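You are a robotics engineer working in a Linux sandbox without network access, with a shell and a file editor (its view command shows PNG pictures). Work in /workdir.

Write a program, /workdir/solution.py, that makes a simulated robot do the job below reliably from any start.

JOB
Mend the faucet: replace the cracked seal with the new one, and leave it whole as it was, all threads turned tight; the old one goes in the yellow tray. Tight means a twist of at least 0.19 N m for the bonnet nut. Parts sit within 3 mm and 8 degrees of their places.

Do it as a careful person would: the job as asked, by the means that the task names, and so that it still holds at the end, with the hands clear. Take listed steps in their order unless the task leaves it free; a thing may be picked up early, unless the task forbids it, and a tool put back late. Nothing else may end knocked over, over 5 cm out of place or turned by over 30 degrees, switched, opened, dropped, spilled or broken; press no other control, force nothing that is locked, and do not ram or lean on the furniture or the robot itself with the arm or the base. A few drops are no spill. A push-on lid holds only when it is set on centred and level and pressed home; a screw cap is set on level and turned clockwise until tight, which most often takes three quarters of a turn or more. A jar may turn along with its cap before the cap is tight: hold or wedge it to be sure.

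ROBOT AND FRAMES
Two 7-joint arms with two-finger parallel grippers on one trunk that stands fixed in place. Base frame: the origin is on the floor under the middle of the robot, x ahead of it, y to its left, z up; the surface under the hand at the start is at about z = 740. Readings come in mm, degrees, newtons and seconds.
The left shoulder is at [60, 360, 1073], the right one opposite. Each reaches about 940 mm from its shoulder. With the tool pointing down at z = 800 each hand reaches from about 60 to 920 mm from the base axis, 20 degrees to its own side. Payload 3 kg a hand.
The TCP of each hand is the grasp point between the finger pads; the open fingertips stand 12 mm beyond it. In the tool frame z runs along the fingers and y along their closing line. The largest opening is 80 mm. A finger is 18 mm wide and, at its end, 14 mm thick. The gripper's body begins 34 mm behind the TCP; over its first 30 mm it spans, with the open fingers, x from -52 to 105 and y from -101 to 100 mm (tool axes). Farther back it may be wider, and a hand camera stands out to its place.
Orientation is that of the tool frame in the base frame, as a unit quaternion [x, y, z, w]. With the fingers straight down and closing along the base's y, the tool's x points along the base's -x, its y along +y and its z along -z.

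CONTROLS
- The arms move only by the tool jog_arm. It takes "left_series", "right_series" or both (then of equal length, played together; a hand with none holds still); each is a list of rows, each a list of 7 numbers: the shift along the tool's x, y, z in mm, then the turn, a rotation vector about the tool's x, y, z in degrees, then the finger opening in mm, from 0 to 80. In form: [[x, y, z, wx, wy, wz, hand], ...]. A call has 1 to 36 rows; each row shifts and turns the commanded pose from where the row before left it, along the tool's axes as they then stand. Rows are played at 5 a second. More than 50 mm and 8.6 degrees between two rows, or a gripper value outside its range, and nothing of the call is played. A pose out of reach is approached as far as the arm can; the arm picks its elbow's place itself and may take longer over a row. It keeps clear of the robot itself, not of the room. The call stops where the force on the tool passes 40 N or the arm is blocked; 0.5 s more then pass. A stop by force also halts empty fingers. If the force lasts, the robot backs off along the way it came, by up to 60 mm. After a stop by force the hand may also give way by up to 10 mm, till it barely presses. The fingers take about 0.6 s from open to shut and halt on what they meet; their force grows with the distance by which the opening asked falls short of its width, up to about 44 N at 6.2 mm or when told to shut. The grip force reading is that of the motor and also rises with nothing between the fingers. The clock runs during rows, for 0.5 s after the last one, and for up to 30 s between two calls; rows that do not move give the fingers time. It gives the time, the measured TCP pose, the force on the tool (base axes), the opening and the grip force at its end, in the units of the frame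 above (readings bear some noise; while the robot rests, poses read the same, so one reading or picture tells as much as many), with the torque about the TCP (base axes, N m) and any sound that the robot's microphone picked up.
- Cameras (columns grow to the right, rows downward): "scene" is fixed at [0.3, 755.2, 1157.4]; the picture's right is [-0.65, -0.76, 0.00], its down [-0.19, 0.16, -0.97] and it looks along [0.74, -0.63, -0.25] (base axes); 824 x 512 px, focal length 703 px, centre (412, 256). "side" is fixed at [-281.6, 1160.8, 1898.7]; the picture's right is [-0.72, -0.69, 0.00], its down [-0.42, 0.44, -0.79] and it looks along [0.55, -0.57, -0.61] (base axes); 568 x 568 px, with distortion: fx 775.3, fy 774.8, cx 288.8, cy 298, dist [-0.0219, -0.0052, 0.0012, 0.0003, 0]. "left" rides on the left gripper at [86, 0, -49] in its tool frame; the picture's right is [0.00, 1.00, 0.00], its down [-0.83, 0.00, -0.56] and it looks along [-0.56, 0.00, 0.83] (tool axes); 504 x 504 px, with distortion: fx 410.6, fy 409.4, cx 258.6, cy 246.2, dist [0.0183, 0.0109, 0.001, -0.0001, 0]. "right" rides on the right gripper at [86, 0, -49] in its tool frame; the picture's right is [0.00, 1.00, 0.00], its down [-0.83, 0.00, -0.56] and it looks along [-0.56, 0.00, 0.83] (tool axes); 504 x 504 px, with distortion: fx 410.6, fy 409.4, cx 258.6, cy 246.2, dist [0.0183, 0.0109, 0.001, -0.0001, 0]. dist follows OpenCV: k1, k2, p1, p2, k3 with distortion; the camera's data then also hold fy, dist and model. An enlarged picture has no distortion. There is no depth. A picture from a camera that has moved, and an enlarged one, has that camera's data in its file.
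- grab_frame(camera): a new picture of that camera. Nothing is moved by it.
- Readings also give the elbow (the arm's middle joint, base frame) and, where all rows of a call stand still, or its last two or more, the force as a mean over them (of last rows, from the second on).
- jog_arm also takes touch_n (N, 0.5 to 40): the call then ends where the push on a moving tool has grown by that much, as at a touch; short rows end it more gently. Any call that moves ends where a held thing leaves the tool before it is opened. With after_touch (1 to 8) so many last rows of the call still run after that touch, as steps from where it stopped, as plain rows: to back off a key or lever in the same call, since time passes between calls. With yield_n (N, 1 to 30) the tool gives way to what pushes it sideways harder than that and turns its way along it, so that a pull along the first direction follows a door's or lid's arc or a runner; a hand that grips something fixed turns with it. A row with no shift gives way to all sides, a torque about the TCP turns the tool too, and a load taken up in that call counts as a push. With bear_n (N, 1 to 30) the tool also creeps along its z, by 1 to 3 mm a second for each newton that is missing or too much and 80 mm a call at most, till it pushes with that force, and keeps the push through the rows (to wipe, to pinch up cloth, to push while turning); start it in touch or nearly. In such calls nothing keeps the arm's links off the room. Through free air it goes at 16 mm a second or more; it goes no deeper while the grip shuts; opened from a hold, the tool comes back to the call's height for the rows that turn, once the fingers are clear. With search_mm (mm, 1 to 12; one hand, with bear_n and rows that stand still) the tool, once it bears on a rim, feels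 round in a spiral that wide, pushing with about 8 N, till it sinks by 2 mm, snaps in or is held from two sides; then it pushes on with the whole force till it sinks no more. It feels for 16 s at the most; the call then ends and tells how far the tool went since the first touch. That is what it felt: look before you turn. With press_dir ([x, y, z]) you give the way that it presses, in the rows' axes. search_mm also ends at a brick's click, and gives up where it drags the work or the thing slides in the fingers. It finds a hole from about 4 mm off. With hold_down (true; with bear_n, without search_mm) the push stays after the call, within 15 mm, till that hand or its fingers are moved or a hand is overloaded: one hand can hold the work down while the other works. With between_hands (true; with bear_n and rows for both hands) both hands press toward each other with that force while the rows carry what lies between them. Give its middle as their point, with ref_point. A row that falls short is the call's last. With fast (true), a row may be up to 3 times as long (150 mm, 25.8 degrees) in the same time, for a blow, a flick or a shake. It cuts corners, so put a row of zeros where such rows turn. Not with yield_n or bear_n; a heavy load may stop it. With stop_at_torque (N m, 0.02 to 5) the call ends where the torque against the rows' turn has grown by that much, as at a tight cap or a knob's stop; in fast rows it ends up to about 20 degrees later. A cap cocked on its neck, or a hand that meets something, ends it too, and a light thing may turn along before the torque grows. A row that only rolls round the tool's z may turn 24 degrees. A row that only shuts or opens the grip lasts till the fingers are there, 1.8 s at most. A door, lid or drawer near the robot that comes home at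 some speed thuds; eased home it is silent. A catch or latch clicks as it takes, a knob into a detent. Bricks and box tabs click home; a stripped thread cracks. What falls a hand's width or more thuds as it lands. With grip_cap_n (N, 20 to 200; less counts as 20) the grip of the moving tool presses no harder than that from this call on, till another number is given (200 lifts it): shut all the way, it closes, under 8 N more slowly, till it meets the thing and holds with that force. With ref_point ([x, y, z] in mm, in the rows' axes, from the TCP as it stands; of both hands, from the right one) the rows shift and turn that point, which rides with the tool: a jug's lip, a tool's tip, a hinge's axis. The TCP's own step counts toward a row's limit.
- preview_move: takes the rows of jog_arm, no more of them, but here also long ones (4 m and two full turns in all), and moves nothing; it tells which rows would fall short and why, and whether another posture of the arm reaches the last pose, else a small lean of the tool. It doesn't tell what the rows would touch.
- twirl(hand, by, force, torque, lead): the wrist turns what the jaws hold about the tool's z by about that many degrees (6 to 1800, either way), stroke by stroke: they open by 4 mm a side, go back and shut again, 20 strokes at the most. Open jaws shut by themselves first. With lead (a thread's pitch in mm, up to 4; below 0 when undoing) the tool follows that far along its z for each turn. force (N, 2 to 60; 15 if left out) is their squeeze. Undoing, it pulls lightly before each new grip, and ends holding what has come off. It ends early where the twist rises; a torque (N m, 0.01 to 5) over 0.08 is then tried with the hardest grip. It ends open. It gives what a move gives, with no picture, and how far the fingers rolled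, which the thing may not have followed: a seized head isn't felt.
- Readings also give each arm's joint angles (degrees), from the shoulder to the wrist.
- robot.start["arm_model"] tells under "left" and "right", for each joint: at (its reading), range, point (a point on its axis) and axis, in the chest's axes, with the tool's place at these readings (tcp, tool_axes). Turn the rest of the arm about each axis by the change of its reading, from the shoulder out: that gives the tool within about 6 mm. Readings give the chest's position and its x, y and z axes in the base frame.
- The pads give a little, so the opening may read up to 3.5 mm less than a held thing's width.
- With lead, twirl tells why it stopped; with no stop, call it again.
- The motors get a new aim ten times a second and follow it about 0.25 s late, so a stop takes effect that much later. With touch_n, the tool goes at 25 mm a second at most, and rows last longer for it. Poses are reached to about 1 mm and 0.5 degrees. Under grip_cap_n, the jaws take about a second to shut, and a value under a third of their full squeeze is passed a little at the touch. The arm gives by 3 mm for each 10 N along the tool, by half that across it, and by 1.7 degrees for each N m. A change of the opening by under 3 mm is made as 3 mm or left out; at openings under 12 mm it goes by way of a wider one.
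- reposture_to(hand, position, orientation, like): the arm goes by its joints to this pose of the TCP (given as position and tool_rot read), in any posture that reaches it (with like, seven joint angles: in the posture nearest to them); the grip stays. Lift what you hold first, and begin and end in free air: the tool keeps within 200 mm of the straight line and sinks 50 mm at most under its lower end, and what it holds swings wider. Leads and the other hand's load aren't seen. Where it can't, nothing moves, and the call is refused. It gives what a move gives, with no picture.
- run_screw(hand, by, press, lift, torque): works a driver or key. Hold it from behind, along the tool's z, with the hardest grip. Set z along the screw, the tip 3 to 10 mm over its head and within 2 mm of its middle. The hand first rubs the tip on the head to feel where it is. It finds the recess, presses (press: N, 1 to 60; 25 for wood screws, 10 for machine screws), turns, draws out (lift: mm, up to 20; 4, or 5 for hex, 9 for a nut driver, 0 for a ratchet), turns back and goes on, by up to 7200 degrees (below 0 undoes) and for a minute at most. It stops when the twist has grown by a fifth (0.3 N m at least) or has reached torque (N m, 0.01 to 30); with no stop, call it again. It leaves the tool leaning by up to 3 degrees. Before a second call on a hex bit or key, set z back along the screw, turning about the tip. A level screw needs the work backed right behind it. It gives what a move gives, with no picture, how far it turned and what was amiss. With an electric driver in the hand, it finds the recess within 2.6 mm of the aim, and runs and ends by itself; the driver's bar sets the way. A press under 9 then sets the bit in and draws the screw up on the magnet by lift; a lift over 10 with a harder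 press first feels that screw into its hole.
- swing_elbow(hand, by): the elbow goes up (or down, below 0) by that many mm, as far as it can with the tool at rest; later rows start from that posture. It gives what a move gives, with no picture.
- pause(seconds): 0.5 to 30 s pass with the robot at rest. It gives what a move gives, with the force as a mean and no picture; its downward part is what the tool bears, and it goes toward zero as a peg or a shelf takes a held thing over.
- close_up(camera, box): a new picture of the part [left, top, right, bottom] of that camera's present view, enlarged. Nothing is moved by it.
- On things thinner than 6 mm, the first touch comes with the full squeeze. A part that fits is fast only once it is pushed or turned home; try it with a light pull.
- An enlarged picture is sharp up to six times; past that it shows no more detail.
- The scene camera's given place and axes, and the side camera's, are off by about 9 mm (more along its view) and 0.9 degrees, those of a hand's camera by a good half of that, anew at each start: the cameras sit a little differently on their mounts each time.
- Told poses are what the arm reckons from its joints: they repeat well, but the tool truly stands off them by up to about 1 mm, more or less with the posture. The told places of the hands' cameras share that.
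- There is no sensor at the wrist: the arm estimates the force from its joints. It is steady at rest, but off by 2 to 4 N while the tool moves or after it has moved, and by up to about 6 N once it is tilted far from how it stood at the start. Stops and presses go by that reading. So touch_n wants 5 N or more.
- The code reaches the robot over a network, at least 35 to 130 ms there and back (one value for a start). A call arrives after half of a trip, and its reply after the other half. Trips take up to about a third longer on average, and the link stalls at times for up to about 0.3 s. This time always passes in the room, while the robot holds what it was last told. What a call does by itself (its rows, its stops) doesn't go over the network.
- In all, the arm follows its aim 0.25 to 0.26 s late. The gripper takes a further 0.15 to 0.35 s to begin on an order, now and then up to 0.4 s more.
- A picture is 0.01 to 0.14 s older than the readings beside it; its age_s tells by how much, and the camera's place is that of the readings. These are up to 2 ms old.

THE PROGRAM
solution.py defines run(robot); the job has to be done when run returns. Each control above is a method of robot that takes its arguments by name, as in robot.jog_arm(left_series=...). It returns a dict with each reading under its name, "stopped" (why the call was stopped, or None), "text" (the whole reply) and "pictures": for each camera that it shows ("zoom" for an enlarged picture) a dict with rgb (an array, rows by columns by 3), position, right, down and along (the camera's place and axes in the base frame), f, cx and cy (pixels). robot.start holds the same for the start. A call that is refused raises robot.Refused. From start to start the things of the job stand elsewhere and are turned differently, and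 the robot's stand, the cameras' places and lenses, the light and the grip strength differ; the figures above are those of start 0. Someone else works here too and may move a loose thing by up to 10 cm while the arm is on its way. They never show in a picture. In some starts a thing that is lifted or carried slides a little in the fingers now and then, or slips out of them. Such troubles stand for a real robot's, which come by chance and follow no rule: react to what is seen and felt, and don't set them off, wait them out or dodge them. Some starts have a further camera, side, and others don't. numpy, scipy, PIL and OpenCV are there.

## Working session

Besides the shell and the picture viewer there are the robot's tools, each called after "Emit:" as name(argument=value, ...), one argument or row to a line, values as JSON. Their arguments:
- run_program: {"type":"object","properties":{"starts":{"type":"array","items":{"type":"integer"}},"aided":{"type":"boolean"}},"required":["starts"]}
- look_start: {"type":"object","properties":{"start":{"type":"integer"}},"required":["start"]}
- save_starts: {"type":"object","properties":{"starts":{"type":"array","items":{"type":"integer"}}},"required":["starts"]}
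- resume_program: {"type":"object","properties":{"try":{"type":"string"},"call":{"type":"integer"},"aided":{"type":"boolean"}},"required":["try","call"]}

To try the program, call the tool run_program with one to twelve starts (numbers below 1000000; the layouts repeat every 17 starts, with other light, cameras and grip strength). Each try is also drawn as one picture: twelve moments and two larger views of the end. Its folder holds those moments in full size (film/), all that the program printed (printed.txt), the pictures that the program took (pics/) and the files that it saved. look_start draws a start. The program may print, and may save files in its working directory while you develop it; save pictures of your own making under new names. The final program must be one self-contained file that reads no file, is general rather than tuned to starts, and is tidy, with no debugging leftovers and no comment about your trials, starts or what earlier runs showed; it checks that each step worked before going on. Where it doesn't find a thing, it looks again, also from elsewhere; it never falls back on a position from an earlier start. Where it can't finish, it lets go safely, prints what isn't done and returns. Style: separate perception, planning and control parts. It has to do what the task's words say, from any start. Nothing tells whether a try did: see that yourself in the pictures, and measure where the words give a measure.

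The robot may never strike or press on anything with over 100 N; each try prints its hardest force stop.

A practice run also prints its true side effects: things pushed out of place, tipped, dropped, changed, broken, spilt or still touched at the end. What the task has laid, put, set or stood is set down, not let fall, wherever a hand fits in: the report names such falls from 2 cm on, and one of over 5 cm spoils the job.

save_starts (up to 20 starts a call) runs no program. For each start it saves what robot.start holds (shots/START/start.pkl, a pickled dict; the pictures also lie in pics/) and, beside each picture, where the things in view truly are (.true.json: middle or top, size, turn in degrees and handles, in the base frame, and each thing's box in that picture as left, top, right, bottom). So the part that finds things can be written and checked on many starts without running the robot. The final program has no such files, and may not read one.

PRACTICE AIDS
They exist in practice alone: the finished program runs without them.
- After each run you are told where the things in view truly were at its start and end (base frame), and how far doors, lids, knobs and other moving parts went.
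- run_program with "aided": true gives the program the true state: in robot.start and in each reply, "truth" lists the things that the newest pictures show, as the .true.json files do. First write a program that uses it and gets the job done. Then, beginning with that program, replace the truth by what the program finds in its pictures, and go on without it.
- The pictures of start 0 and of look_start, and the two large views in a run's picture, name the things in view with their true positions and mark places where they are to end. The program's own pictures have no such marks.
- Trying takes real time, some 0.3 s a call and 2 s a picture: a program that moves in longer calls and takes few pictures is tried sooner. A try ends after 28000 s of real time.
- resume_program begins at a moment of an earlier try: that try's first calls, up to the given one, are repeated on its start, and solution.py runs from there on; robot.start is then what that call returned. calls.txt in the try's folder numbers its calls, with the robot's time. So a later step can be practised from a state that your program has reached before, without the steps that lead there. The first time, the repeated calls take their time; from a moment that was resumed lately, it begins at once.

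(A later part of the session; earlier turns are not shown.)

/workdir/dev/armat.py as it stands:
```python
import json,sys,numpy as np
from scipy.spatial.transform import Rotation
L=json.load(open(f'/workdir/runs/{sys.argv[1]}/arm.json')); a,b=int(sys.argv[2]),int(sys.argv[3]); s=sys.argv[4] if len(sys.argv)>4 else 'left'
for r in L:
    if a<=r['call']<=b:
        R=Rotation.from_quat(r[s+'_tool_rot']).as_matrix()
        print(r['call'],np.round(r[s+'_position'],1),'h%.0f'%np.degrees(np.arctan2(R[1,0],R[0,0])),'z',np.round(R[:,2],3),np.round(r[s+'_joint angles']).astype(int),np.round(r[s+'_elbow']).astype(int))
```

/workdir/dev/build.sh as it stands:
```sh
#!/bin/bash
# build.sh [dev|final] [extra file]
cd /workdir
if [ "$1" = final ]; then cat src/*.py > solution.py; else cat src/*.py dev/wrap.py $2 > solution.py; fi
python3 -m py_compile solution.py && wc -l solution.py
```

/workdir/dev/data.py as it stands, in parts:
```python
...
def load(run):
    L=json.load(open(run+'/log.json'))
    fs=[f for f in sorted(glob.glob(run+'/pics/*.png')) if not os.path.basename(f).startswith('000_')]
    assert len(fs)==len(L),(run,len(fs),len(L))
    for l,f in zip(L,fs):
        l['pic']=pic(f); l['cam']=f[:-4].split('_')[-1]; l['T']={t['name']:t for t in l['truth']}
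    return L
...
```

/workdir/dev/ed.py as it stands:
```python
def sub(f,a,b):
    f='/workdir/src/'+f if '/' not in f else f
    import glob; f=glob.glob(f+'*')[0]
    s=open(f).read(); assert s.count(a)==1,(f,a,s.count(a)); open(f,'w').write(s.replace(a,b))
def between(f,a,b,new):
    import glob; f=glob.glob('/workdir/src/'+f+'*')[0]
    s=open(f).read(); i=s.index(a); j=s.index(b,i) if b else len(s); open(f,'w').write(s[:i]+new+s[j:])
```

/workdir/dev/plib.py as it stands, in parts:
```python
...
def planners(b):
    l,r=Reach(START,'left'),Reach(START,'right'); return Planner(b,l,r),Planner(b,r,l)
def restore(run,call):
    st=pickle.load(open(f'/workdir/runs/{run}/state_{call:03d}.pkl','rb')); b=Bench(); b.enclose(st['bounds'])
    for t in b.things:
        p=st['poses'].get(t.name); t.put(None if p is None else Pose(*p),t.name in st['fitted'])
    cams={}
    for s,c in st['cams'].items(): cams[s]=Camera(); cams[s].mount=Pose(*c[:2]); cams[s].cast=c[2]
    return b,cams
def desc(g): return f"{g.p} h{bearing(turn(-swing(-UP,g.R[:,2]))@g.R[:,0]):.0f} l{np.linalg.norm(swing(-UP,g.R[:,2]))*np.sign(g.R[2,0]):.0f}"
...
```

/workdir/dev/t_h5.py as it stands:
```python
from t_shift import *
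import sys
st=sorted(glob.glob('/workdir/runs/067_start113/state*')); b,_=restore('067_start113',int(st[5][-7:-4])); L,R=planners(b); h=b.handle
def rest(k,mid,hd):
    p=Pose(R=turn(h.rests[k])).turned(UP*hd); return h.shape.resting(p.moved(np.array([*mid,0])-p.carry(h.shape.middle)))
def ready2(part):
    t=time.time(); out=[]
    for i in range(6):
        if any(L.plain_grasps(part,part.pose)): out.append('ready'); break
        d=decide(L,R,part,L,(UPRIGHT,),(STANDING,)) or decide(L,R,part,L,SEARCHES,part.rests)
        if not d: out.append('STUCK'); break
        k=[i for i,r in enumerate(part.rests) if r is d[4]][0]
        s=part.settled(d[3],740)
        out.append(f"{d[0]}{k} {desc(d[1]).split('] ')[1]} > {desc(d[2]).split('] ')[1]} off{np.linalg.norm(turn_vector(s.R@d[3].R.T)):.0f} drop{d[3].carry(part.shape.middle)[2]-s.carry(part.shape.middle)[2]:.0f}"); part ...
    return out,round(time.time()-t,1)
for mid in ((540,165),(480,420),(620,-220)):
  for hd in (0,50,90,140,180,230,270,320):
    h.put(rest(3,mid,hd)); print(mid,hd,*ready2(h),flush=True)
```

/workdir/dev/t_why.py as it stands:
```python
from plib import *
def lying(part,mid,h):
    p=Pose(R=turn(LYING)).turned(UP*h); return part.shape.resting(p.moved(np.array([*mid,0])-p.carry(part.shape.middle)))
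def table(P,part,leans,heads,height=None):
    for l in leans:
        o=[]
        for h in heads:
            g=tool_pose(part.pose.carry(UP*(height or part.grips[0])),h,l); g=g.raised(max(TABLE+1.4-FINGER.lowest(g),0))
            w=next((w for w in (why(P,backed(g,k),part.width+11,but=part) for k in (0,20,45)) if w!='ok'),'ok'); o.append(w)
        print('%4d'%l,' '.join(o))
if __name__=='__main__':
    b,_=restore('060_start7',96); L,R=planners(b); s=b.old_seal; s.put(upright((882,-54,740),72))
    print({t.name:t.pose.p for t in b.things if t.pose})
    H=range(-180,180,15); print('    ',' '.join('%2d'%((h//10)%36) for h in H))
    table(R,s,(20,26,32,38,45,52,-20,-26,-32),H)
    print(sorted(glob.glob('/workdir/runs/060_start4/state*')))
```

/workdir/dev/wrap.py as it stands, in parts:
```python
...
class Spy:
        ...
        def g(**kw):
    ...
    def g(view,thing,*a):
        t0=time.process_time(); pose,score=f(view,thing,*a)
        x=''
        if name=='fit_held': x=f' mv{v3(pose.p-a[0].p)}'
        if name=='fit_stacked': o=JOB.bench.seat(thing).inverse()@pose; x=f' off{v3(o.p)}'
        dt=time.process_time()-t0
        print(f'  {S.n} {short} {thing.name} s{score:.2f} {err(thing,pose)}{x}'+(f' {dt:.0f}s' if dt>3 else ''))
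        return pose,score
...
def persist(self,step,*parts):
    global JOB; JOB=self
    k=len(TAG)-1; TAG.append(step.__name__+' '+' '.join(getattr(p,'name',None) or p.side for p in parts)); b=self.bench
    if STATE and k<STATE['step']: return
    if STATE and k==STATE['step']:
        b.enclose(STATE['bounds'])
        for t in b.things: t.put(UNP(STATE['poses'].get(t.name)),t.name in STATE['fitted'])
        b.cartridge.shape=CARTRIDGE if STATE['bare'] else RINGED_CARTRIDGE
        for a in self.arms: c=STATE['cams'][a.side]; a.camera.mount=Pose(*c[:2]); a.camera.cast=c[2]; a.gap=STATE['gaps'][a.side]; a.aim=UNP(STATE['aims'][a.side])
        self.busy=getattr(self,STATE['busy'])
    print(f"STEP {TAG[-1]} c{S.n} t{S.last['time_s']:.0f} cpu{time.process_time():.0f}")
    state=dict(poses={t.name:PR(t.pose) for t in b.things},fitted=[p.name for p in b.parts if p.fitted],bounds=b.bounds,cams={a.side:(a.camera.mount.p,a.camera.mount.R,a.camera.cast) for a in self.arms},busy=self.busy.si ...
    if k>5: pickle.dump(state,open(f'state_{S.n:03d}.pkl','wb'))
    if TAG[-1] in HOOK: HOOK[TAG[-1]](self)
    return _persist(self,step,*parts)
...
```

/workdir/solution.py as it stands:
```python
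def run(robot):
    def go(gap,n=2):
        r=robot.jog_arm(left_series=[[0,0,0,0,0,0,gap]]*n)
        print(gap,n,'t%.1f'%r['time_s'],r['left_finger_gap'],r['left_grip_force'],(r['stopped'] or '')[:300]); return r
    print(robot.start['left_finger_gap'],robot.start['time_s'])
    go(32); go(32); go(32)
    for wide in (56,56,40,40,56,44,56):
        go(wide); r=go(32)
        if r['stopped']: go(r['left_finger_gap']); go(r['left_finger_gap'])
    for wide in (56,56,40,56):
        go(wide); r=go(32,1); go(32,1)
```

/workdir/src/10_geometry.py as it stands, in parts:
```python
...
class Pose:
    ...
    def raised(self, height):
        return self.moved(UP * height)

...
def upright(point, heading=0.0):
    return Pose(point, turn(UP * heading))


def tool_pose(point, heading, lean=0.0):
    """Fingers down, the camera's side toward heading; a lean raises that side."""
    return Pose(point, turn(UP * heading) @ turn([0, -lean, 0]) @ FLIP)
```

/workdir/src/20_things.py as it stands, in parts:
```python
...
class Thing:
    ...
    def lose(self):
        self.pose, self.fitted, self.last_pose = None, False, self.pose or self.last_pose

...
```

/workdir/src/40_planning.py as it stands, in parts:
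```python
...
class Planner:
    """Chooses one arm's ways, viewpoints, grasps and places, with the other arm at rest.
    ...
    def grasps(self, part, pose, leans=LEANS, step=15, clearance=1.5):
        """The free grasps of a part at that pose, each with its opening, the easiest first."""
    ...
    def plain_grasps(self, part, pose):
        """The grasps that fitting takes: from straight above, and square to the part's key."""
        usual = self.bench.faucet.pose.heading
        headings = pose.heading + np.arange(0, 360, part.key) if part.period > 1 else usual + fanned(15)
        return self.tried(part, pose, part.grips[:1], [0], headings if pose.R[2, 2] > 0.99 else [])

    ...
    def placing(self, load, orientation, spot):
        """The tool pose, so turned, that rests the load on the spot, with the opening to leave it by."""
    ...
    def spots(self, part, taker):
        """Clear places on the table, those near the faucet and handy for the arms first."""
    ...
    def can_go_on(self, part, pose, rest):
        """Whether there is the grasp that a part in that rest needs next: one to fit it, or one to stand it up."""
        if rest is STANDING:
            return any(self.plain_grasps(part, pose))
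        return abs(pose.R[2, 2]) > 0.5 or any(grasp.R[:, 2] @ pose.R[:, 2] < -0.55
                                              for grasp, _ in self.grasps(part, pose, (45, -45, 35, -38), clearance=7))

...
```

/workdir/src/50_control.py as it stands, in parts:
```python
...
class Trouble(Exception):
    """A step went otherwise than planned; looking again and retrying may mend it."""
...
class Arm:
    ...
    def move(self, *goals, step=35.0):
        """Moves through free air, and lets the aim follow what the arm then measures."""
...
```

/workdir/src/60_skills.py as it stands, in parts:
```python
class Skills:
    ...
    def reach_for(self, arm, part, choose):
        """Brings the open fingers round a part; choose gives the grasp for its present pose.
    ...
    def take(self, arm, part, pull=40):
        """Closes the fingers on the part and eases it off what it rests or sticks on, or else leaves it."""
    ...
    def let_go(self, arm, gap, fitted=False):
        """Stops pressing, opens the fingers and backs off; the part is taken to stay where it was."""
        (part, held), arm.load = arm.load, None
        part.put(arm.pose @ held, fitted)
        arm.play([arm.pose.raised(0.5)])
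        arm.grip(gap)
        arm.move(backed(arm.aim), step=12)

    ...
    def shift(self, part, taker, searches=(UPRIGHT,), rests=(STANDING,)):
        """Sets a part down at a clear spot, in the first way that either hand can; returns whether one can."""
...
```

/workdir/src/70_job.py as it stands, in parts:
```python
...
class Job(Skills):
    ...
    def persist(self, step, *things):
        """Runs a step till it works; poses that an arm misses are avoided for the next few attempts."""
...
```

```bash
cd /workdir/dev; python3 - <<'EOF'
from ed import *
between('40_planning','    def can_go_on','    def parking','''    def can_go_on(self, part, pose, rest):
        """Whether there is the grasp that a part in that rest needs next: one to fit it, one to lay it on its
        side if it is upside down, or one to stand it up."""
        def approaches(*leans):
            return (grasp.R[:, 2] @ pose.R for grasp, _ in self.grasps(part, pose, leans, clearance=7))

        if rest is STANDING:
            return any(self.plain_grasps(part, pose))
        if pose.R[2, 2] < -0.5:
            return any(abs(across) > 0.3 for _, across, _ in approaches(-20, 45))
        return any(along < -0.55 for _, _, along in approaches(45, -45, 35, -38))

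''')
EOF
time python3 t_h5.py; cat x_tip.py | head -40; cat resume.sh; cat sum.sh
```

```text
(540, 165) 0 ['L1 h90 l45 > h90 l-30 off16 drop2', 'R0 h-87 l0 > h-42 l58 off32 drop10', 'ready'] 1.3
(540, 165) 50 ['L1 h-40 l-20 > h-130 l55 off16 drop2', 'L0 h-129 l0 > h-129 l58 off32 drop10', 'ready'] 1.6
(540, 165) 90 ['L1 h-0 l-20 > h90 l55 off16 drop2', 'L0 h91 l0 > h91 l58 off32 drop10', 'ready'] 1.4
(540, 165) 140 ['L1 h50 l-20 > h-130 l55 off16 drop2', 'L0 h-129 l0 > h-129 l58 off32 drop10', 'ready'] 1.5
(540, 165) 180 ['L1 h90 l-20 > h90 l55 off16 drop2', 'L0 h91 l0 > h91 l58 off32 drop10', 'ready'] 1.3
(540, 165) 230 ['R1 h140 l-20 > h-40 l55 off16 drop2', 'L0 h-39 l0 > h-129 l58 off32 drop10', 'ready'] 2.1
(540, 165) 270 ['R1 h-180 l-20 > h-45 l55 off16 drop2', 'L0 h-44 l0 > h91 l58 off32 drop10', 'ready'] 2.0
(540, 165) 320 ['L3 h-40 l0 > h5 l0 off0 drop0', 'L1 h95 l45 > h95 l-30 off16 drop2', 'R0 h-82 l0 > h143 l58 off32 drop10', 'ready'] 5.0
(480, 420) 0 ['L2 h90 l-20 > h-135 l55 off16 drop2', 'L0 h-136 l0 > h134 l58 off32 drop10', 'ready'] 2.3
(480, 420) 50 ['L3 h50 l0 > h50 l0 off0 drop0', 'L1 h-40 l-20 > h-130 l55 off16 drop2', 'L0 h-129 l0 > h-129 l58 off32 drop10', 'ready'] 3.1
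(480, 420) 90 ['L3 h-90 l35 > h-90 l19 off16 drop13', 'L1 h-0 l-20 > h90 l55 off16 drop2', 'L0 h91 l0 > h91 l58 off32 drop10', 'ready'] 2.7
(480, 420) 140 ['L3 h140 l0 > h140 l0 off0 drop0', 'L1 h50 l-20 > h-130 l55 off16 drop2', 'L0 h-129 l0 > h-129 l58 off32 drop10', 'ready'] 2.2
(480, 420) 180 ['L1 h90 l-20 > h90 l55 off16 drop2', 'L0 h91 l0 > h91 l58 off32 drop10', 'ready'] 1.1
(480, 420) 230 ['L1 h140 l-20 > h-130 l55 off16 drop2', 'L0 h-129 l0 > h-129 l58 off32 drop10', 'ready'] 0.8
(480, 420) 270 ['L2 h-0 l-20 > h-135 l55 off16 drop2', 'L0 h-136 l0 > h134 l58 off32 drop10', 'ready'] 2.2
(480, 420) 320 ['L2 h50 l-20 > h-130 l55 off16 drop2', 'L0 h-131 l0 > h94 l58 off32 drop10', 'ready'] 1.7
(620, -220) 0 ['R1 h-90 l-20 > h-45 l55 off16 drop2', 'L0 h-44 l0 > h91 l58 off32 drop10', 'ready'] 1.8
(620, -220) 50 ['R1 h-40 l-20 > h-40 l55 off16 drop2', 'L0 h-39 l0 > h-129 l58 off32 drop10', 'ready'] 1.2
(620, -220) 90 ['R1 h-0 l-20 > h-45 l55 off16 drop2', 'L0 h-44 l0 > h91 l58 off32 drop10', 'ready'] 1.6
(620, -220) 140 ['R1 h-130 l45 > h-175 l-30 off16 drop2', 'L0 h8 l0 > h-127 l58 off32 drop10', 'ready'] 1.8
(620, -220) 180 ['L1 h90 l-20 > h90 l55 off16 drop2', 'L0 h91 l0 > h91 l58 off32 drop10', 'ready'] 0.9
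(620, -220) 230 ['L1 h140 l-20 > h-130 l55 off16 drop2', 'L0 h-129 l0 > h-129 l58 off32 drop10', 'ready'] 0.5
(620, -220) 270 ['L3 h-0 l35 > h-90 l19 off16 drop2', 'L1 h90 l-20 > h90 l55 off16 drop2', 'L0 h91 l0 > h91 l58 off32 drop10', 'ready'] 3.0
(620, -220) 320 ['L1 h-130 l-20 > h-130 l55 off16 drop2', 'L0 h-129 l0 > h-129 l58 off32 drop10', 'ready'] 1.0

def probe(job):
    b=job.bench; arm=job.left; F=b.faucet.pose; seal=b.new_seal
    b.leaflet.pose=upright((909.8,277.3,740),-4.6); seal.pose=upright((757,18.5,740),62)
    def where():
        arm.look(); t=TR['new seal']; print('   TRUE',t['centre'],t['yaw'],t['tilt'],t['foot_top_z'],'tcp',v3(arm.pose.p),'F',S.last['left_ft_force'])
    goal=fingertip_at(np.array((757-28.5,18.5,740)),180,0,1)
    job.go(arm,goal.raised(40),80); where()
    arm.move(goal.raised(15),step=8)
    arm.feel(goal,7,step=1.5); where()
    for d in (6,12,22):
        arm.feel(goal.moved((d,0,0)),25,step=1); where()
    arm.move(arm.aim.moved((-3,0,40))); where()
    c=np.array(TR['new seal']['centre'])+(0,-1,0); seal.pose=upright((c[0],c[1],740),62)
    goal=tool_pose((c[0]-6,c[1],762),0,5)
    job.go(arm,goal.raised(40),0); arm.grip(0); where()
    arm.move(goal.raised(6),step=8)
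    arm.feel(goal.raised(-6),7,step=1.5); where()
    a=arm.aim
    for k,(dx,dz,lean) in enumerate(((0,-3,5),(8,-3,8),(16,-3,11),(26,-2.5,15))):
        arm.play(arm.reach.path([arm.aim,tool_pose(a.p+(dx,0,dz),0,lean)],2,2)); where()
    arm.move(arm.aim.raised(40)); where()
    raise Trouble('probe over')
HOOK['put_on new seal']=probe
#!/bin/bash
# resume.sh run call [extra]
cd /workdir; python3 -c "
import base64; print('\nSTATE=pickle.loads(base64.b64decode(%r))'%base64.b64encode(open('runs/$1/state_%03d.pkl'%$2,'rb').read()))" > /tmp/state.py
dev/build.sh dev "/tmp/state.py $3"
#!/bin/bash
# short summary of the last n tries
cd /workdir; for d in $(ls -d runs/* | tail -${1:-1}); do echo "== $d"; grep -E 'INJECT|Trying|Stopped|mended|END|STOPPED|heard|Error|File' $d/printed.txt | grep -vE 'heard: (pop|snap|thud)|part slipped' | cut -c1-${W:-150} | uniq -c | head -${H:-25}; done
real	0m45.162s
user	0m44.466s
sys	0m0.342s
```

```bash
cd /workdir; cat > dev/x_back.py <<'EOF'

def probe(job):
    b=job.bench; h=b.handle; keep=Planner.can_go_on
    try:
        for rests in (h.rests[1:3],h.rests[3:]):
            Planner.can_go_on=(lambda s,p,pose,rest: any(-g.R[:,2]@pose.R[:,2]<-0.3 for g,_ in s.grasps(p,pose,(45,-20,35),clearance=7))) if len(rests)==2 else (lambda *a: True)
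            print('INJECT turn',job.shift(h,job.left,SEARCHES,rests),h.pose.tilt)
    except Trouble as t: print('INJECT failed',t)
    Planner.can_go_on=keep
    h.lose()
HOOK['put_on handle']=probe
EOF
dev/build.sh dev dev/x_back.py
```

```text
1877 solution.py
```

Emit:
run_program(
  starts=[115,116,117,118],
  aided=true,
)

```text
start 115: the program ran to its end; ended at 738 s after 272 calls; force stops 0; side effects: none; picture: runs/069_start115/film.png
truly, at the start (base frame, mm): new seal middle [725.0, -50.0, 744.0], turned -106.0 degrees; faucet handle middle [670.0, 107.0, 936.0], turned -90.0 degrees; trim sleeve middle [670.0, 70.0, 879.0], turned -90.0 degrees; scrap top [885.0, -57.0, 744.0], turned -74.0 degrees
truly, at the end (base frame, mm): new seal middle [670.0, 70.0, 860.0], turned -90.0 degrees; faucet handle middle [670.0, 107.0, 936.0], turned -90.0 degrees; trim sleeve middle [670.0, 70.0, 879.0], turned -91.0 degrees; cracked seal middle [892.0, -55.0, 748.0], turned 20.0 degrees; scrap top [884.0, -57.0, 744.0], turned -74.0 degrees

start 116: the program ran to its end; ended at 716 s after 235 calls; force stops 0; side effects: none; picture: runs/069_start116/film.png
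truly, at the start (base frame, mm): new seal middle [570.0, -54.0, 744.0], turned 43.0 degrees; faucet handle middle [670.0, 157.0, 936.0], turned -90.0 degrees; trim sleeve middle [670.0, 120.0, 879.0], turned -90.0 degrees; scrap top [773.0, -78.0, 744.0], turned 49.0 degrees
truly, at the end (base frame, mm): new seal middle [669.0, 120.0, 860.0], turned 90.0 degrees; faucet handle middle [670.0, 156.0, 936.0], turned -90.0 degrees; trim sleeve middle [670.0, 120.0, 879.0], turned -91.0 degrees; cracked seal middle [764.0, -69.0, 748.0], turned 168.0 degrees; scrap top [772.0, -78.0, 744.0], turned 49.0 degrees

start 117: the program ran to its end; ended at 1042 s after 325 calls; force stops 2, the hardest at 40 N; side effects: none; picture: runs/069_start117/film.png
truly, at the start (base frame, mm): new seal middle [583.0, 228.0, 744.0], turned -148.0 degrees; faucet handle middle [670.0, 157.0, 936.0], turned -90.0 degrees; trim sleeve middle [670.0, 120.0, 879.0], turned -90.0 degrees; scrap top [849.0, -57.0, 744.0], turned -87.0 degrees
truly, at the end (base frame, mm): new seal middle [670.0, 120.0, 860.0], turned 89.0 degrees; faucet handle middle [670.0, 157.0, 936.0], turned -89.0 degrees; trim sleeve middle [670.0, 120.0, 879.0], turned -33.0 degrees; cracked seal middle [837.0, -57.0, 748.0], turned 20.0 degrees; scrap top [847.0, -57.0, 744.0], turned -87.0 degrees

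start 118: the program ran to its end; ended at 786 s after 296 calls; force stops 0; side effects: none; picture: runs/069_start118/film.png
truly, at the start (base frame, mm): new seal middle [863.0, 54.0, 744.0], turned -126.0 degrees; faucet handle middle [670.0, 107.0, 936.0], turned -90.0 degrees; trim sleeve middle [670.0, 70.0, 879.0], turned -90.0 degrees; scrap top [714.0, -170.0, 744.0], turned -57.0 degrees; yellow tray middle [714.0, -170.0, 752.0], turned -57.0 degrees; faucet leaflet middle [855.0, 381.0, 873.0], turned -102.0 degrees
truly, at the end (base frame, mm): new seal middle [670.0, 70.0, 860.0], turned -90.0 degrees; faucet handle middle [669.0, 107.0, 936.0], turned -88.0 degrees; trim sleeve middle [670.0, 70.0, 879.0], turned -87.0 degrees; cracked seal middle [701.0, -149.0, 748.0], turned 151.0 degrees; scrap top [714.0, -170.0, 744.0], turned -57.0 degrees
```

```bash
cd /workdir; H=30 W=160 dev/sum.sh 4; for s in 115 117; do echo; sed -n '/STEP put_on handle/,/END/p' runs/069_start$s/printed.txt | cut -c1-150 | head -70; done
```

```text
== runs/069_start115
      2 INJECT turn False 0.19162891716112546
      1 The faucet is mended.
      1 END calls 272 t738 cpu102 elbow-359.8
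== runs/069_start116
      2 INJECT turn False 0.13138437833064492
      1 The faucet is mended.
      1 END calls 235 t716 cpu103 elbow-365.1
== runs/069_start117
      1 Trying again: the nut is not where it should be
      1 Trying again: the nut does not sit right
      1 Trying again: the left arm met something while it turned
      1    STOPPED 247 stopped in row 4 (left hand): the held thing left the tool; the comman
      2 INJECT turn False 0.1637383150142823
      1 The faucet is mended.
      1 END calls 325 t1042 cpu124 elbow-369.8
== runs/069_start118
      1    STOPPED 195 stopped in row 4 (left hand): the held thing left the tool; the comman
      2 INJECT turn False 0.13702294293511263
      1 The faucet is mended.
      1 END calls 296 t786 cpu124 elbow-362.0

STEP put_on handle c241 t659 cpu69
INJECT turn False 0.19162891716112546
INJECT turn False 0.19162891716112546
  243 id handle s0.53 (510.6 78.9 739.9) h90 t0.1 E(0.8 0.0 0.9) 3s
  247 id handle s0.63 (510.3 79.4 739.7) h90 t0.1 E(0.3 0.5 0.7) 8s
  249 trk handle s0.53 (510.3 79.5 739.2) h90 t0.2 E(0.3 0.5 0.3)
  251 trk handle s0.54 (510.3 79.4 739.1) h90 t0.2 E(0.3 0.4 0.2)
  253 feel l (-0.7 -0.1 35.2)>(0.0 -0.0 0.2) h90 l0 w61.6
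  255 feel l (0.0 0.1 -15.8)>(-0.2 0.4 0.1) h90 l0 w39.6
  256 held handle s0.86 (510.7 79.6 754.9) h90 t0.2 E(0.4 0.8 -0.2) mv(0.6 -0.1 -0.1)
  258 held handle s0.83 (670.3 70.3 949.1) h90 t0.2 E(0.5 0.5 -0.0) mv(-0.2 -0.0 0.3)
  261 feel l (0.1 -0.1 23.6)>(0.0 0.3 3.8) h90 l0 w39.6 touch
  266 stk handle s0.81 (670.8 70.1 920.3) h90 t3.5 E(0.7 0.2 0.0) off(0.4 0.2 -0.1)
STEP discard cracked seal c266 t723 cpu101
  270 trk tray s0.69 (882.3 -56.1 741.4) h-74 t0.3 E(-1.7 0.9 1.4)
  270 trk cracked seal s0.43 (891.2 -53.6 743.9) h-160 t0.1 E(-0.8 1.3 0.5)
The faucet is mended.
END calls 272 t738 cpu102 elbow-359.8

STEP put_on handle c296 t966 cpu89
INJECT turn False 0.1637383150142823
INJECT turn False 0.1637383150142823
  298 id handle s0.31 (509.8 60.1 739.9) h90 t0.1 E(0.9 1.2 0.9) 4s
  302 id handle s0.38 (509.7 59.5 739.5) h90 t0.2 E(0.7 0.5 0.6) 8s
  304 trk handle s0.35 (509.4 59.7 739.3) h90 t0.3 E(0.4 0.7 0.4)
  306 trk handle s0.34 (509.1 59.5 739.2) h90 t0.3 E(0.1 0.5 0.3)
  308 feel l (-0.1 -0.1 34.5)>(0.4 -0.0 -0.6) h90 l0 w61.4
  310 feel l (0.4 -0.0 -16.5)>(0.1 0.1 -0.3) h90 l0 w39.4
  311 held handle s0.86 (509.6 59.4 755.2) h90 t0.2 E(0.5 0.6 -0.9) mv(0.8 -0.1 -0.2)
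  313 held handle s0.83 (670.6 120.9 947.9) h90 t0.3 E(0.5 1.1 -1.3) mv(-0.1 -0.1 -0.1)
  316 feel l (-0.0 0.4 24.2)>(0.4 0.1 3.7) h90 l0 w39.4 touch
  321 stk handle s0.82 (671.1 120.7 920.2) h91 t3.4 E(0.5 0.8 0.0) off(-0.0 -0.3 -0.2)
STEP discard cracked seal c321 t1030 cpu122
  323 trk tray s0.51 (848.9 -58.3 740.0) h-87 t0.4 E(1.9 -1.4 0.0)
  323 trk cracked seal s0.72 (838.0 -56.6 743.8) h-159 t0.1 E(1.0 0.4 0.4)
The faucet is mended.
END calls 325 t1042 cpu124 elbow-369.8
```

```bash
cd /workdir; sed -n '/STEP put_on nut/,/STEP put_on sleeve/p' runs/069_start117/printed.txt | cut -c1-230; sed -n '/STEP take_off nut/,/STEP take_off cart/p' runs/069_start117/printed.txt | cut -c1-200
```

```text
STEP put_on nut c179 t476 cpu58
  181 trk nut s-0.05 (522.9 391.2 740.1) h-134 t0.1 E(-74.2 -80.8 -0.4)
Trying again: the nut is not where it should be
  183 id nut s0.63 (598.2 473.6 739.8) h22 t0.1 E(1.2 1.5 -0.7) 3s
  187 id nut s0.73 (597.3 472.7 740.4) h-8 t0.1 E(0.3 0.7 -0.1) 8s
  189 trk nut s0.76 (597.1 472.3 740.0) h-128 t0.1 E(0.0 0.2 -0.5)
  191 trk nut s0.75 (597.0 472.4 739.8) h-128 t0.1 E(-0.0 0.4 -0.7)
  193 feel l (-0.1 -0.3 34.6)>(-0.1 -0.1 -0.0) h82 l0 w69.8
  195 feel l (-0.2 -0.0 -15.9)>(-0.3 -0.2 0.2) h82 l0 w46.1
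  196 held nut s0.85 (597.0 472.3 756.5) h-128 t0.2 E(-0.0 0.2 -0.0) mv(0.2 -0.0 0.4)
  198 held nut s0.82 (670.7 120.8 947.8) h-120 t0.2 E(0.7 0.7 0.3) mv(-0.1 0.0 -0.1)
  201 feel l (0.1 -0.2 100.8)>(-0.2 -0.6 10.3) h90 l0 w46.1 touch
   202 twirl 1800 dz -1.8 the force on the tool passed its limit at 40 N (the readings are from after the stop); the commanded pose is now the measured one gap 46.4 37s
  207 stk nut s0.81 (670.3 120.5 847.6) h-90 t0.3 E(0.2 0.4 0.1) off(-0.5 0.5 3.6)
Trying again: the nut does not sit right
  209 stk nut s0.81 (670.6 120.7 847.8) h90 t0.3 E(0.5 0.5 0.3) off(-0.4 0.2 3.8)
  211 feel l (-0.1 -0.2 34.9)>(0.1 -0.3 -0.2) h90 l0 w70.4
   212 twirl -1008 dz 0.4 the force on the tool passed its limit at 40 N (the readings are from after the stop); the commanded pose is now the measured one gap 46.4 2s
Trying again: the left arm met something while it turned
  215 stk nut s0.82 (670.4 120.7 847.7) h91 t0.3 E(0.3 0.6 0.2) off(-0.3 0.4 3.7)
  217 feel l (-0.0 -0.3 35.2)>(-0.1 -0.2 -0.4) h91 l0 w70.4
   218 twirl -1080 dz 3.2 None gap 70.4 73s
   219 twirl -312 dz 2.5 it turns too hard, or the strokes slip, at about 0.98 N m gap 70.4 49s
  221 feel l (0.2 0.0 -16.0)>(0.3 0.0 -0.1) h124 l1 w47.7
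  222 held nut s0.42 (667.6 124.5 867.7) h125 t2.0 E(-1.6 3.7 1.2) mv(-0.8 0.8 1.5)
  225 held nut s0.43 (669.8 120.7 948.2) h88 t1.3 E(-0.6 4.2 0.7) mv(-1.2 -0.2 -0.3)
  228 feel l (0.0 -0.4 99.6)>(-0.7 0.4 17.2) h92 l2 w47.7 touch
   230 twirl 1800 dz -0.2 None gap 72.3 69s
   232 twirl 1800 dz -0.9 the twist at the wrist rose to the torque asked for gap 72.0 43s
  237 stk nut s0.82 (670.5 120.9 844.0) h79 t0.2 E(0.5 0.7 0.5) off(-0.2 0.3 -0.0)
STEP put_on sleeve c237 t863 cpu76
STEP take_off nut c62 t130 cpu37
  64 stk nut s0.80 (670.4 120.6 843.6) h75 t0.2 E(0.4 0.5 0.1) off(-0.6 0.3 -0.4)
  66 feel l (0.6 0.3 34.7)>(0.2 0.2 -0.3) h105 l0 w70.1
   67 twirl -1800 dz 4.1 None gap 70.4 63s
   69 twirl -1056 dz 3.5 None gap 71.4 67s
   71 twirl -144 dz 1.2 None gap 71.7 28s
  73 feel l (0.0 0.0 -16.0)>(0.1 -0.1 -0.1) h218 l0 w47.7
  74 held nut s0.46 (669.6 120.6 866.6) h-140 t0.5 E(-0.1 0.7 0.1) mv(-0.6 0.2 0.4)
  77 held nut s0.44 (540.3 395.8 765.0) h-138 t0.2 E(-0.6 0.8 0.5) mv(0.1 -0.2 -0.1)
  79 feel l (0.2 -0.7 15.0)>(0.5 -0.3 5.7) h218 l1 w47.7 touch
  83 trk nut s0.81 (541.6 395.5 740.0) h-128 t0.1 E(0.5 1.5 -0.5)
STEP take_off cartridge c83 t321 cpu40
```

```bash
cd /workdir; ls runs/069_start117 | head -30; grep -nE '^ *(201|202|203|211|212|218|219|229|230|232)\b' runs/069_start117/calls.txt | cut -c1-400; python3 dev/armat.py 069_start117 200 213; grep -l "passed its limit" runs/0[56]*/printed.txt; grep -h "twirl.*passed its limit" runs/0[56]*/printed.txt | cut -c1-60
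```

```text
arm.json
calls.txt
film
film.png
log.json
pics
printed.txt
solution.py
state_028.pkl
state_046.pkl
state_062.pkl
state_083.pkl
state_098.pkl
state_139.pkl
state_158.pkl
state_177.pkl
state_179.pkl
state_237.pkl
state_296.pkl
state_321.pkl
201:201 527.0 s jog_arm
202:202 564.3 s twirl
203:203 565.1 s jog_arm
211:211 574.9 s jog_arm
212:212 576.4 s twirl
218:218 656.6 s twirl
219:219 705.3 s twirl
229:229 741.7 s jog_arm
230:230 810.7 s twirl
232:232 856.4 s twirl
200 [670.6 120.8 999.4] h90 z [ 0.    -0.006 -1.   ] [ -9  26  36  98 -17  60 -58] [ 266  345 1326]
201 [670.3 120.4 908.9] h90 z [ 0.    -0.003 -1.   ] [ -7  34  32 102 -22  51 -55] [ 296  344 1298]
202 [669.8 121.1 907.1] h120 z [ 0.001 -0.019 -1.   ] [  3  31  20 103 -12  48 -31] [ 286  319 1305]
203 [669.8 121.1 907.1] h120 z [ 0.001 -0.019 -1.   ] [  3  31  20 103 -12  48 -31] [ 286  319 1305]
204 [669.8 121.1 907. ] h120 z [ 0.001 -0.019 -1.   ] [  3  31  20 103 -12  48 -31] [ 286  319 1306]
205 [670.3 121.9 952. ] h120 z [ 0.001 -0.019 -1.   ] [  2  27  21 102 -10  53 -32] [ 270  321 1320]
206 [670.7 121.  947.9] h90 z [ 0.001 -0.004 -1.   ] [ -1  28  25 101 -14  54 -60] [ 275  328 1316]
208 [670.3 120.2 950.8] h90 z [ 0.001 -0.004 -1.   ] [ -1  28  25 101 -14  54 -60] [ 274  328 1317]
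210 [670.3 120.2 941.7] h90 z [-0.004  0.004 -1.   ] [  0  29  25 101 -15  54 -59] [ 278  327 1314]
211 [670.5 120.1 906.6] h90 z [-0.004  0.004 -1.   ] [  0  32  24 102 -16  50 -58] [ 291  325 1302]
212 [670.1 120.2 907. ] h90 z [-0.006  0.003 -1.   ] [  0  32  24 102 -16  50 -58] [ 290  326 1302]
213 [670.7 120.  934.7] h90 z [-0.004  0.004 -1.   ] [  0  29  25 101 -15  53 -59] [ 281  326 1312]
runs/054_start9/printed.txt
runs/055_start4/printed.txt
runs/058_start11/printed.txt
runs/059_start2/printed.txt
runs/059_start9/printed.txt
runs/061_start11/printed.txt
runs/061_start9/printed.txt
runs/064_start1/printed.txt
runs/069_start117/printed.txt
   202 twirl 1800 dz -1.1 the force on the tool passed its l
   203 twirl 1800 dz 0.1 the force on the tool passed its li
   69 twirl -744 dz 2.2 the force on the tool passed its lim
   202 twirl 1800 dz -1.8 the force on the tool passed its l
   212 twirl -1008 dz 0.4 the force on the tool passed its l
```

```bash
cd /workdir; cat > dev/x_back.py <<'EOF'

def probe(job):
    b=job.bench; h=b.handle; arm=job.left
    def place(load):
        for lean,spot,hd in product((80,75,70,65,60),arm.plan.spots(h,arm.plan)[:20],np.arange(-180,180,30)):
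            p=arm.plan.placing(load,tool_pose(spot,hd,lean).R,spot+(0,0,6))
            if p: return p
    def choose():
        return next(((g,gap) for g,gap in arm.plan.grasps(h,h.pose,(-45,-38,-30,-20)) if g.R[:,0]@h.pose.R[:,0]>0.5),None)
    try:
        job.reach_for(arm,h,choose); job.take(arm,h)
        tool,gap=place(arm.load); print('INJECT tilt',(tool@arm.load[1]).tilt)
        job.go(arm,tool.raised(25)); arm.move(tool,step=8); job.let_go(arm,gap)
    except Trouble as t: print('INJECT failed',t)
    h.lose()
HOOK['put_on handle']=probe
EOF
ls runs/069_start115/state* runs/069_start116/state* | tr '\n' ' '; dev/resume.sh 069_start115 241 dev/x_back.py
```

```text
runs/069_start115/state_028.pkl runs/069_start115/state_046.pkl runs/069_start115/state_062.pkl runs/069_start115/state_081.pkl runs/069_start115/state_096.pkl runs/069_start115/state_157.pkl runs/069_start115/state_176.pkl runs/069_start115/state_195.pkl runs/069_start115/state_197.pkl runs/069_start115/state_219.pkl runs/069_start115/state_241.pkl runs/069_start115/state_266.pkl runs/069_start116/state_030.pkl runs/069_start116/state_048.pkl runs/069_start116/state_064.pkl runs/069_start116/state_085.pkl runs/069_start116/state_102.pkl runs/069_start116/state_122.pkl runs/069_start116/state_141.pkl runs/069_start116/state_160.pkl runs/069_start116/state_162.pkl runs/069_start116/state_184.pkl runs/069_start116/state_206.pkl runs/069_start116/state_231.pkl 1884 solution.py
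```

Emit:
resume_program(
  try="069_start115",
  call=241,
  aided=true,
)

```text
start 115: the program ran to its end; ended at 1900 s after 722 calls; force stops 0; side effects: none; picture: runs/070_start115/film.png
truly, at the start (base frame, mm): new seal middle [725.0, -50.0, 744.0], turned -106.0 degrees; faucet handle middle [670.0, 107.0, 936.0], turned -90.0 degrees; trim sleeve middle [670.0, 70.0, 879.0], turned -90.0 degrees; scrap top [885.0, -57.0, 744.0], turned -74.0 degrees
truly, at the end (base frame, mm): new seal middle [670.0, 70.0, 860.0], turned -90.0 degrees; faucet cartridge middle [671.0, 70.0, 899.0], turned -90.0 degrees; faucet handle middle [510.0, 115.0, 757.0], turned -90.0 degrees; trim sleeve middle [670.0, 70.0, 879.0], turned -91.0 degrees; cracked seal middle [892.0, -55.0, 748.0], turned 20.0 degrees; scrap top [884.0, -57.0, 744.0], turned -74.0 degrees
```

```bash
cd /workdir; cut -c1-150 runs/070_start115/printed.txt | head -70; tail -5 runs/070_start115/printed.txt | cut -c1-200
```

```text
STEP put_on handle c0 t659 cpu1
INJECT failed the handle offers no steady grasp
  2 id ring s0.00 none
  6 id ring s0.00 none
  10 id ring s0.00 none
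  12 id ring s0.00 none
  14 id ring s0.00 none
  16 id ring s0.00 none
  18 id ring s0.00 none
  20 id ring s0.00 none
  22 id ring s0.00 none
  24 id ring s0.00 none
  26 id ring s0.00 none
  28 id ring s0.00 none
  30 id ring s0.00 none
  32 id ring s0.00 none
  36 id ring s0.00 none
  38 id ring s0.00 none
  42 id ring s0.00 none
  44 id ring s0.00 none
  46 id ring s0.00 none
  50 id ring s0.00 none
  54 id ring s0.00 none
  56 id ring s0.00 none
  60 id ring s0.00 none
  62 id ring s0.00 none
  66 id ring s0.00 none
  68 id ring s0.00 none
  70 id ring s0.00 none
  72 id ring s0.00 none
Trying again: the ring is nowhere to be seen
  74 id ring s0.00 none
  78 id ring s0.00 none
  82 id ring s0.00 none
  84 id ring s0.00 none
  86 id ring s0.00 none
  88 id ring s0.00 none
  90 id ring s0.00 none
  92 id ring s0.00 none
  94 id ring s0.00 none
  96 id ring s0.00 none
  98 id ring s0.00 none
  100 id ring s0.00 none
  102 id ring s0.00 none
  104 id ring s0.00 none
  108 id ring s0.00 none
  110 id ring s0.00 none
  114 id ring s0.00 none
  116 id ring s0.00 none
  118 id ring s0.00 none
  122 id ring s0.00 none
  126 id ring s0.00 none
  128 id ring s0.00 none
  132 id ring s0.00 none
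  134 id ring s0.00 none
  138 id ring s0.00 none
  140 id ring s0.00 none
  142 id ring s0.00 none
  144 id ring s0.00 none
Trying again: the ring is nowhere to be seen
  146 id ring s0.00 none
  150 id ring s0.00 none
  154 id ring s0.00 none
  156 id ring s0.00 none
  158 id ring s0.00 none
  160 id ring s0.00 none
  162 id ring s0.00 none
  164 id ring s0.00 none
  166 id ring s0.00 none
  168 id ring s0.00 none
  718 id ring s0.00 none
  720 id ring s0.00 none
Stopped: the ring is nowhere to be seen. Not done: put on the handle, see that the cracked seal is still in the tray.
END calls 722 t1900 cpu98 elbow-399.2
                                                                                                                                                                                                        
```

```bash
cd /workdir; sed -i "s/        b.cartridge.shape=CARTRIDGE if STATE\['bare'\] else RINGED_CARTRIDGE/        if STATE['bare']: b.cartridge.shape,b.cartridge.shapes=CARTRIDGE,[CARTRIDGE]/" dev/wrap.py; grep -n "bare" dev/wrap.py | cut -c1-140; cat > dev/t_h6.py <<'EOF'
from t_shift import *
b,_=restore('069_start115',241); L,R=planners(b); h=b.handle
for n,P in (('L',L),('R',R)):
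  for g,gap in P.grasps(h,h.pose,(70,60,52,45,35,20,0,-20,-30,-38)):
    print(n,desc(g))
EOF
cd dev; python3 t_h6.py
```

```text
62:        if STATE['bare']: b.cartridge.shape,b.cartridge.shapes=CARTRIDGE,[CARTRIDGE]
66:    state=dict(poses={t.name:PR(t.pose) for t in b.things},fitted=[p.name for p in b.parts if p.fitted],bounds=b.bounds,cams={a.side:(a.c
L [510.6  79.3 755.9] h90 l52
L [510.6  79.3 756.2] h90 l45
L [510.6  79.3 756.4] h90 l35
L [510.6  79.3 755.8] h90 l20
L [510.6  79.3 755.8] h-90 l20
L [510.6  79.3 754.3] h90 l0
L [510.6  79.4 755.9] h90 l52
L [510.6  79.4 756.2] h90 l45
L [510.6  79.4 756.4] h90 l35
L [510.6  79.4 755.8] h90 l20
L [510.6  79.4 755.8] h-90 l20
L [510.6  79.4 753.4] h90 l0
R [510.6  79.3 755.8] h90 l20
R [510.6  79.3 755.8] h-90 l20
R [510.6  79.3 754.3] h-90 l0
R [510.6  79.3 755.8] h-90 l-20
R [510.6  79.4 755.8] h90 l20
R [510.6  79.4 755.8] h-90 l20
R [510.6  79.4 753.4] h-90 l0
R [510.6  79.4 755.8] h-90 l-20
```

```bash
cd /workdir; grep -E "id handle s0\.[3-9].* t1[67][0-9]" runs/*/printed.txt | cut -c1-140 | head; echo; grep -E "id handle s0\.[3-9].* t(8|9)[0-9]\." runs/*/printed.txt | cut -c1-140 | head
```

```text
runs/059_start12/printed.txt:  43 id handle s0.42 (461.7 110.2 767.8) h14 t172.4 E(0.5 0.8 2.2)
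runs/059_start12/printed.txt:  47 id handle s0.43 (462.4 110.1 765.8) h13 t173.3 E(1.4 1.0 0.9) 7s
runs/059_start2/printed.txt:  263 id handle s0.33 (555.8 156.1 765.6) h62 t173.1 E(0.3 -0.8 0.9) 7s
runs/066_start18/printed.txt:  59 id handle s0.43 (763.6 85.6 768.5) h-66 t165.8 E(-0.2 -0.3 2.0) 7s

runs/059_start2/printed.txt:  303 id handle s0.44 (509.2 94.1 759.6) h65 t92.2 E(-0.6 -0.8 -0.1) tilt90
runs/059_start2/printed.txt:  334 id handle s0.38 (509.5 97.9 762.4) h63 t90.0 E(0.7 1.0 0.1)
runs/059_start2/printed.txt:  365 id handle s0.38 (509.0 94.9 760.7) h64 t92.8 E(-0.5 -0.7 0.0) tilt90
runs/059_start2/printed.txt:  410 id handle s0.41 (510.0 93.2 759.8) h65 t91.9 E(0.4 -1.9 0.1)
runs/059_start2/printed.txt:  455 id handle s0.38 (509.5 94.7 759.7) h65 t91.2 E(-0.0 -0.7 -0.2)
```

```bash
cd /workdir; sed -n '/STEP take_off handle/,+22p' runs/059_start12/printed.txt | cut -c1-140; ls runs/059_start12/state*; grep -n -B14 -A3 "263 id handle" runs/059_start2/printed.txt | cut -c1-140; ls runs/059_start2/state*; python3 -c "
import pickle,glob; s=pickle.load(open(sorted(glob.glob('runs/059_start12/state*'))[0],'rb')); print(s.keys(), s['step'])"
```

```text
STEP take_off handle c25 t52 cpu30
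  28 stk handle s0.85 (720.6 20.6 920.1) h90 t3.9 E(0.5 0.8 -0.4) off(0.1 0.4 -0.3)
  30 feel l (0.7 -0.7 35.4)>(0.6 -0.7 -0.3) h90 l0 w61.0
  32 feel l (0.4 -0.7 -16.4)>(0.9 -0.5 0.5) h90 l0 w39.4
  33 held handle s0.77 (721.3 20.6 937.0) h90 t4.6 E(0.1 1.0 -1.0) mv(0.4 -0.1 0.1)
INJECT handle (-124.6 9.1 190.4) call 35
   35 heard: thud
Trying again: the part slipped out of the fingers
  43 id handle s0.42 (461.7 110.2 767.8) h14 t172.4 E(0.5 0.8 2.2)
  47 id handle s0.43 (462.4 110.1 765.8) h13 t173.3 E(1.4 1.0 0.9) 7s
STEP take_off sleeve c47 t106 cpu41
  49 stk sleeve s0.80 (720.9 20.9 837.9) h91 t0.2 E(0.8 1.0 -1.0) off(0.1 0.1 -0.1)
  51 feel l (-0.7 0.1 34.3)>(-0.5 0.5 -0.7) h90 l0 w80.0
   53 heard: pop
  53 feel l (0.3 0.4 -16.4)>(-0.1 0.5 0.1) h90 l0 w55.2
  54 held sleeve s0.73 (720.7 21.0 854.4) h92 t0.1 E(0.6 1.0 -0.4) mv(-0.6 0.1 -0.2)
  57 held sleeve s0.70 (569.3 9.4 765.0) h94 t0.2 E(0.2 0.5 0.1) mv(-0.2 -0.1 0.5)
  59 feel l (0.5 -0.2 15.4)>(1.2 -0.7 4.9) h90 l0 w55.2 touch
  63 trk sleeve s0.47 (570.7 9.7 740.0) h92 t0.2 E(0.7 0.7 0.1)
STEP take_off nut c63 t138 cpu43
  65 stk nut s0.83 (720.6 20.9 844.1) h75 t0.1 E(0.5 0.8 0.6) off(0.1 0.4 0.1)
  67 feel l (0.1 0.5 35.0)>(0.0 -0.1 -0.3) h105 l0 w70.2
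   68 twirl -1800 dz 3.5 None gap 70.3 63s
runs/059_start12/state_025.pkl
runs/059_start12/state_047.pkl
runs/059_start12/state_063.pkl
runs/059_start12/state_104.pkl
runs/059_start12/state_119.pkl
runs/059_start12/state_139.pkl
118-   234 heard: snap
119-  234 feel l (0.6 0.1 28.2)>(1.0 -0.3 19.9) h90 l0 w29.4 touch
120-  237 stk sleeve s0.83 (719.9 118.5 837.7) h88 t0.1 E(-0.2 -1.5 -1.1) off(0.1 0.4 -0.3)
121-STEP put_on handle c237 t676 cpu79
122-  239 trk handle s0.51 (550.3 115.2 739.2) h90 t0.2 E(0.3 -0.7 0.3)
123-  241 trk handle s0.49 (550.2 115.2 739.3) h90 t0.2 E(0.2 -0.7 0.3)
124-  243 feel l (0.2 0.2 35.1)>(0.6 -0.1 -0.4) h90 l0 w60.6
125-  245 feel l (0.7 -0.1 -16.3)>(-0.2 0.4 0.0) h90 l0 w39.5
126-  246 held handle s0.87 (550.0 115.7 755.1) h90 t0.2 E(-0.3 -0.2 -1.0) mv(0.6 -0.1 -0.6)
127-INJECT handle (-74.4 -1.3 200.7) call 247
128-   247 heard: thud
129-Trying again: the part slipped out of the fingers
130-  257 stk handle s0.00 (719.6 117.2 922.1) h118 t4.6 E(127.7 -40.0 186.2) tilt174 off(-1.0 0.8 1.7)
131-  259 id handle s0.23 (555.4 156.3 767.4) h62 t173.9 E(0.0 -1.0 2.0)
132:  263 id handle s0.33 (555.8 156.1 765.6) h62 t173.1 E(0.3 -0.8 0.9) 7s
133-  265 trk handle s0.41 (556.3 157.4 765.9) h61 t174.3 E(0.4 0.4 0.6)
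134-  267 trk handle s0.44 (555.9 157.6 765.5) h61 t174.3 E(0.0 0.6 0.2)
135-  269 feel l (0.2 0.5 35.2)>(0.5 -0.1 -0.5) h61 l0 w60.8
runs/059_start2/state_025.pkl
runs/059_start2/state_042.pkl
runs/059_start2/state_058.pkl
runs/059_start2/state_076.pkl
runs/059_start2/state_091.pkl
runs/059_start2/state_111.pkl
runs/059_start2/state_173.pkl
runs/059_start2/state_192.pkl
runs/059_start2/state_194.pkl
runs/059_start2/state_215.pkl
runs/059_start2/state_237.pkl
dict_keys(['poses', 'fitted', 'bounds', 'cams', 'busy', 'step', 'gaps', 'aims', 'bare', 'start']) 6
```

```bash
cd /workdir; cat > dev/x_back.py <<'EOF'

def probe(job):
    h=job.bench.handle; h.put(upright((500,110,740),0)); h.lose()
    job.persist(job.make_ready,h,job.left)
    raise Trouble('probe over')
def probe2(job):
    h=job.bench.handle; h.put(upright((556,156,740),0)); h.lose(); job.left.aim=job.left.pose
HOOK['take_off sleeve']=probe
HOOK['put_on handle']=probe2
EOF
dev/resume.sh 059_start12 47 dev/x_back.py
```

```text
1877 solution.py
```

Emit:
resume_program(
  try="059_start12",
  call=47,
  aided=true,
)

```text
start 12: the program ran to its end; ended at 1463 s after 619 calls; force stops 0; side effects: none; picture: runs/071_start12/film.png
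truly, at the start (base frame, mm): new seal middle [773.0, -176.0, 744.0], turned 89.0 degrees; faucet handle middle [720.0, 57.0, 936.0], turned -90.0 degrees; trim sleeve middle [720.0, 20.0, 879.0], turned -90.0 degrees; scrap top [642.0, -156.0, 744.0], turned 174.0 degrees; yellow tray middle [642.0, -156.0, 752.0], turned 174.0 degrees
truly, at the end (base frame, mm): new seal middle [773.0, -176.0, 744.0], turned 89.0 degrees; faucet cartridge middle [720.0, 20.0, 899.0], turned -90.0 degrees; faucet handle middle [539.0, 70.0, 755.0], turned -141.0 degrees; bonnet nut middle [720.0, 20.0, 876.0], turned -90.0 degrees; trim sleeve middle [720.0, 20.0, 879.0], turned -90.0 degrees; scrap top [642.0, -156.0, 744.0], turned 174.0 degrees
```

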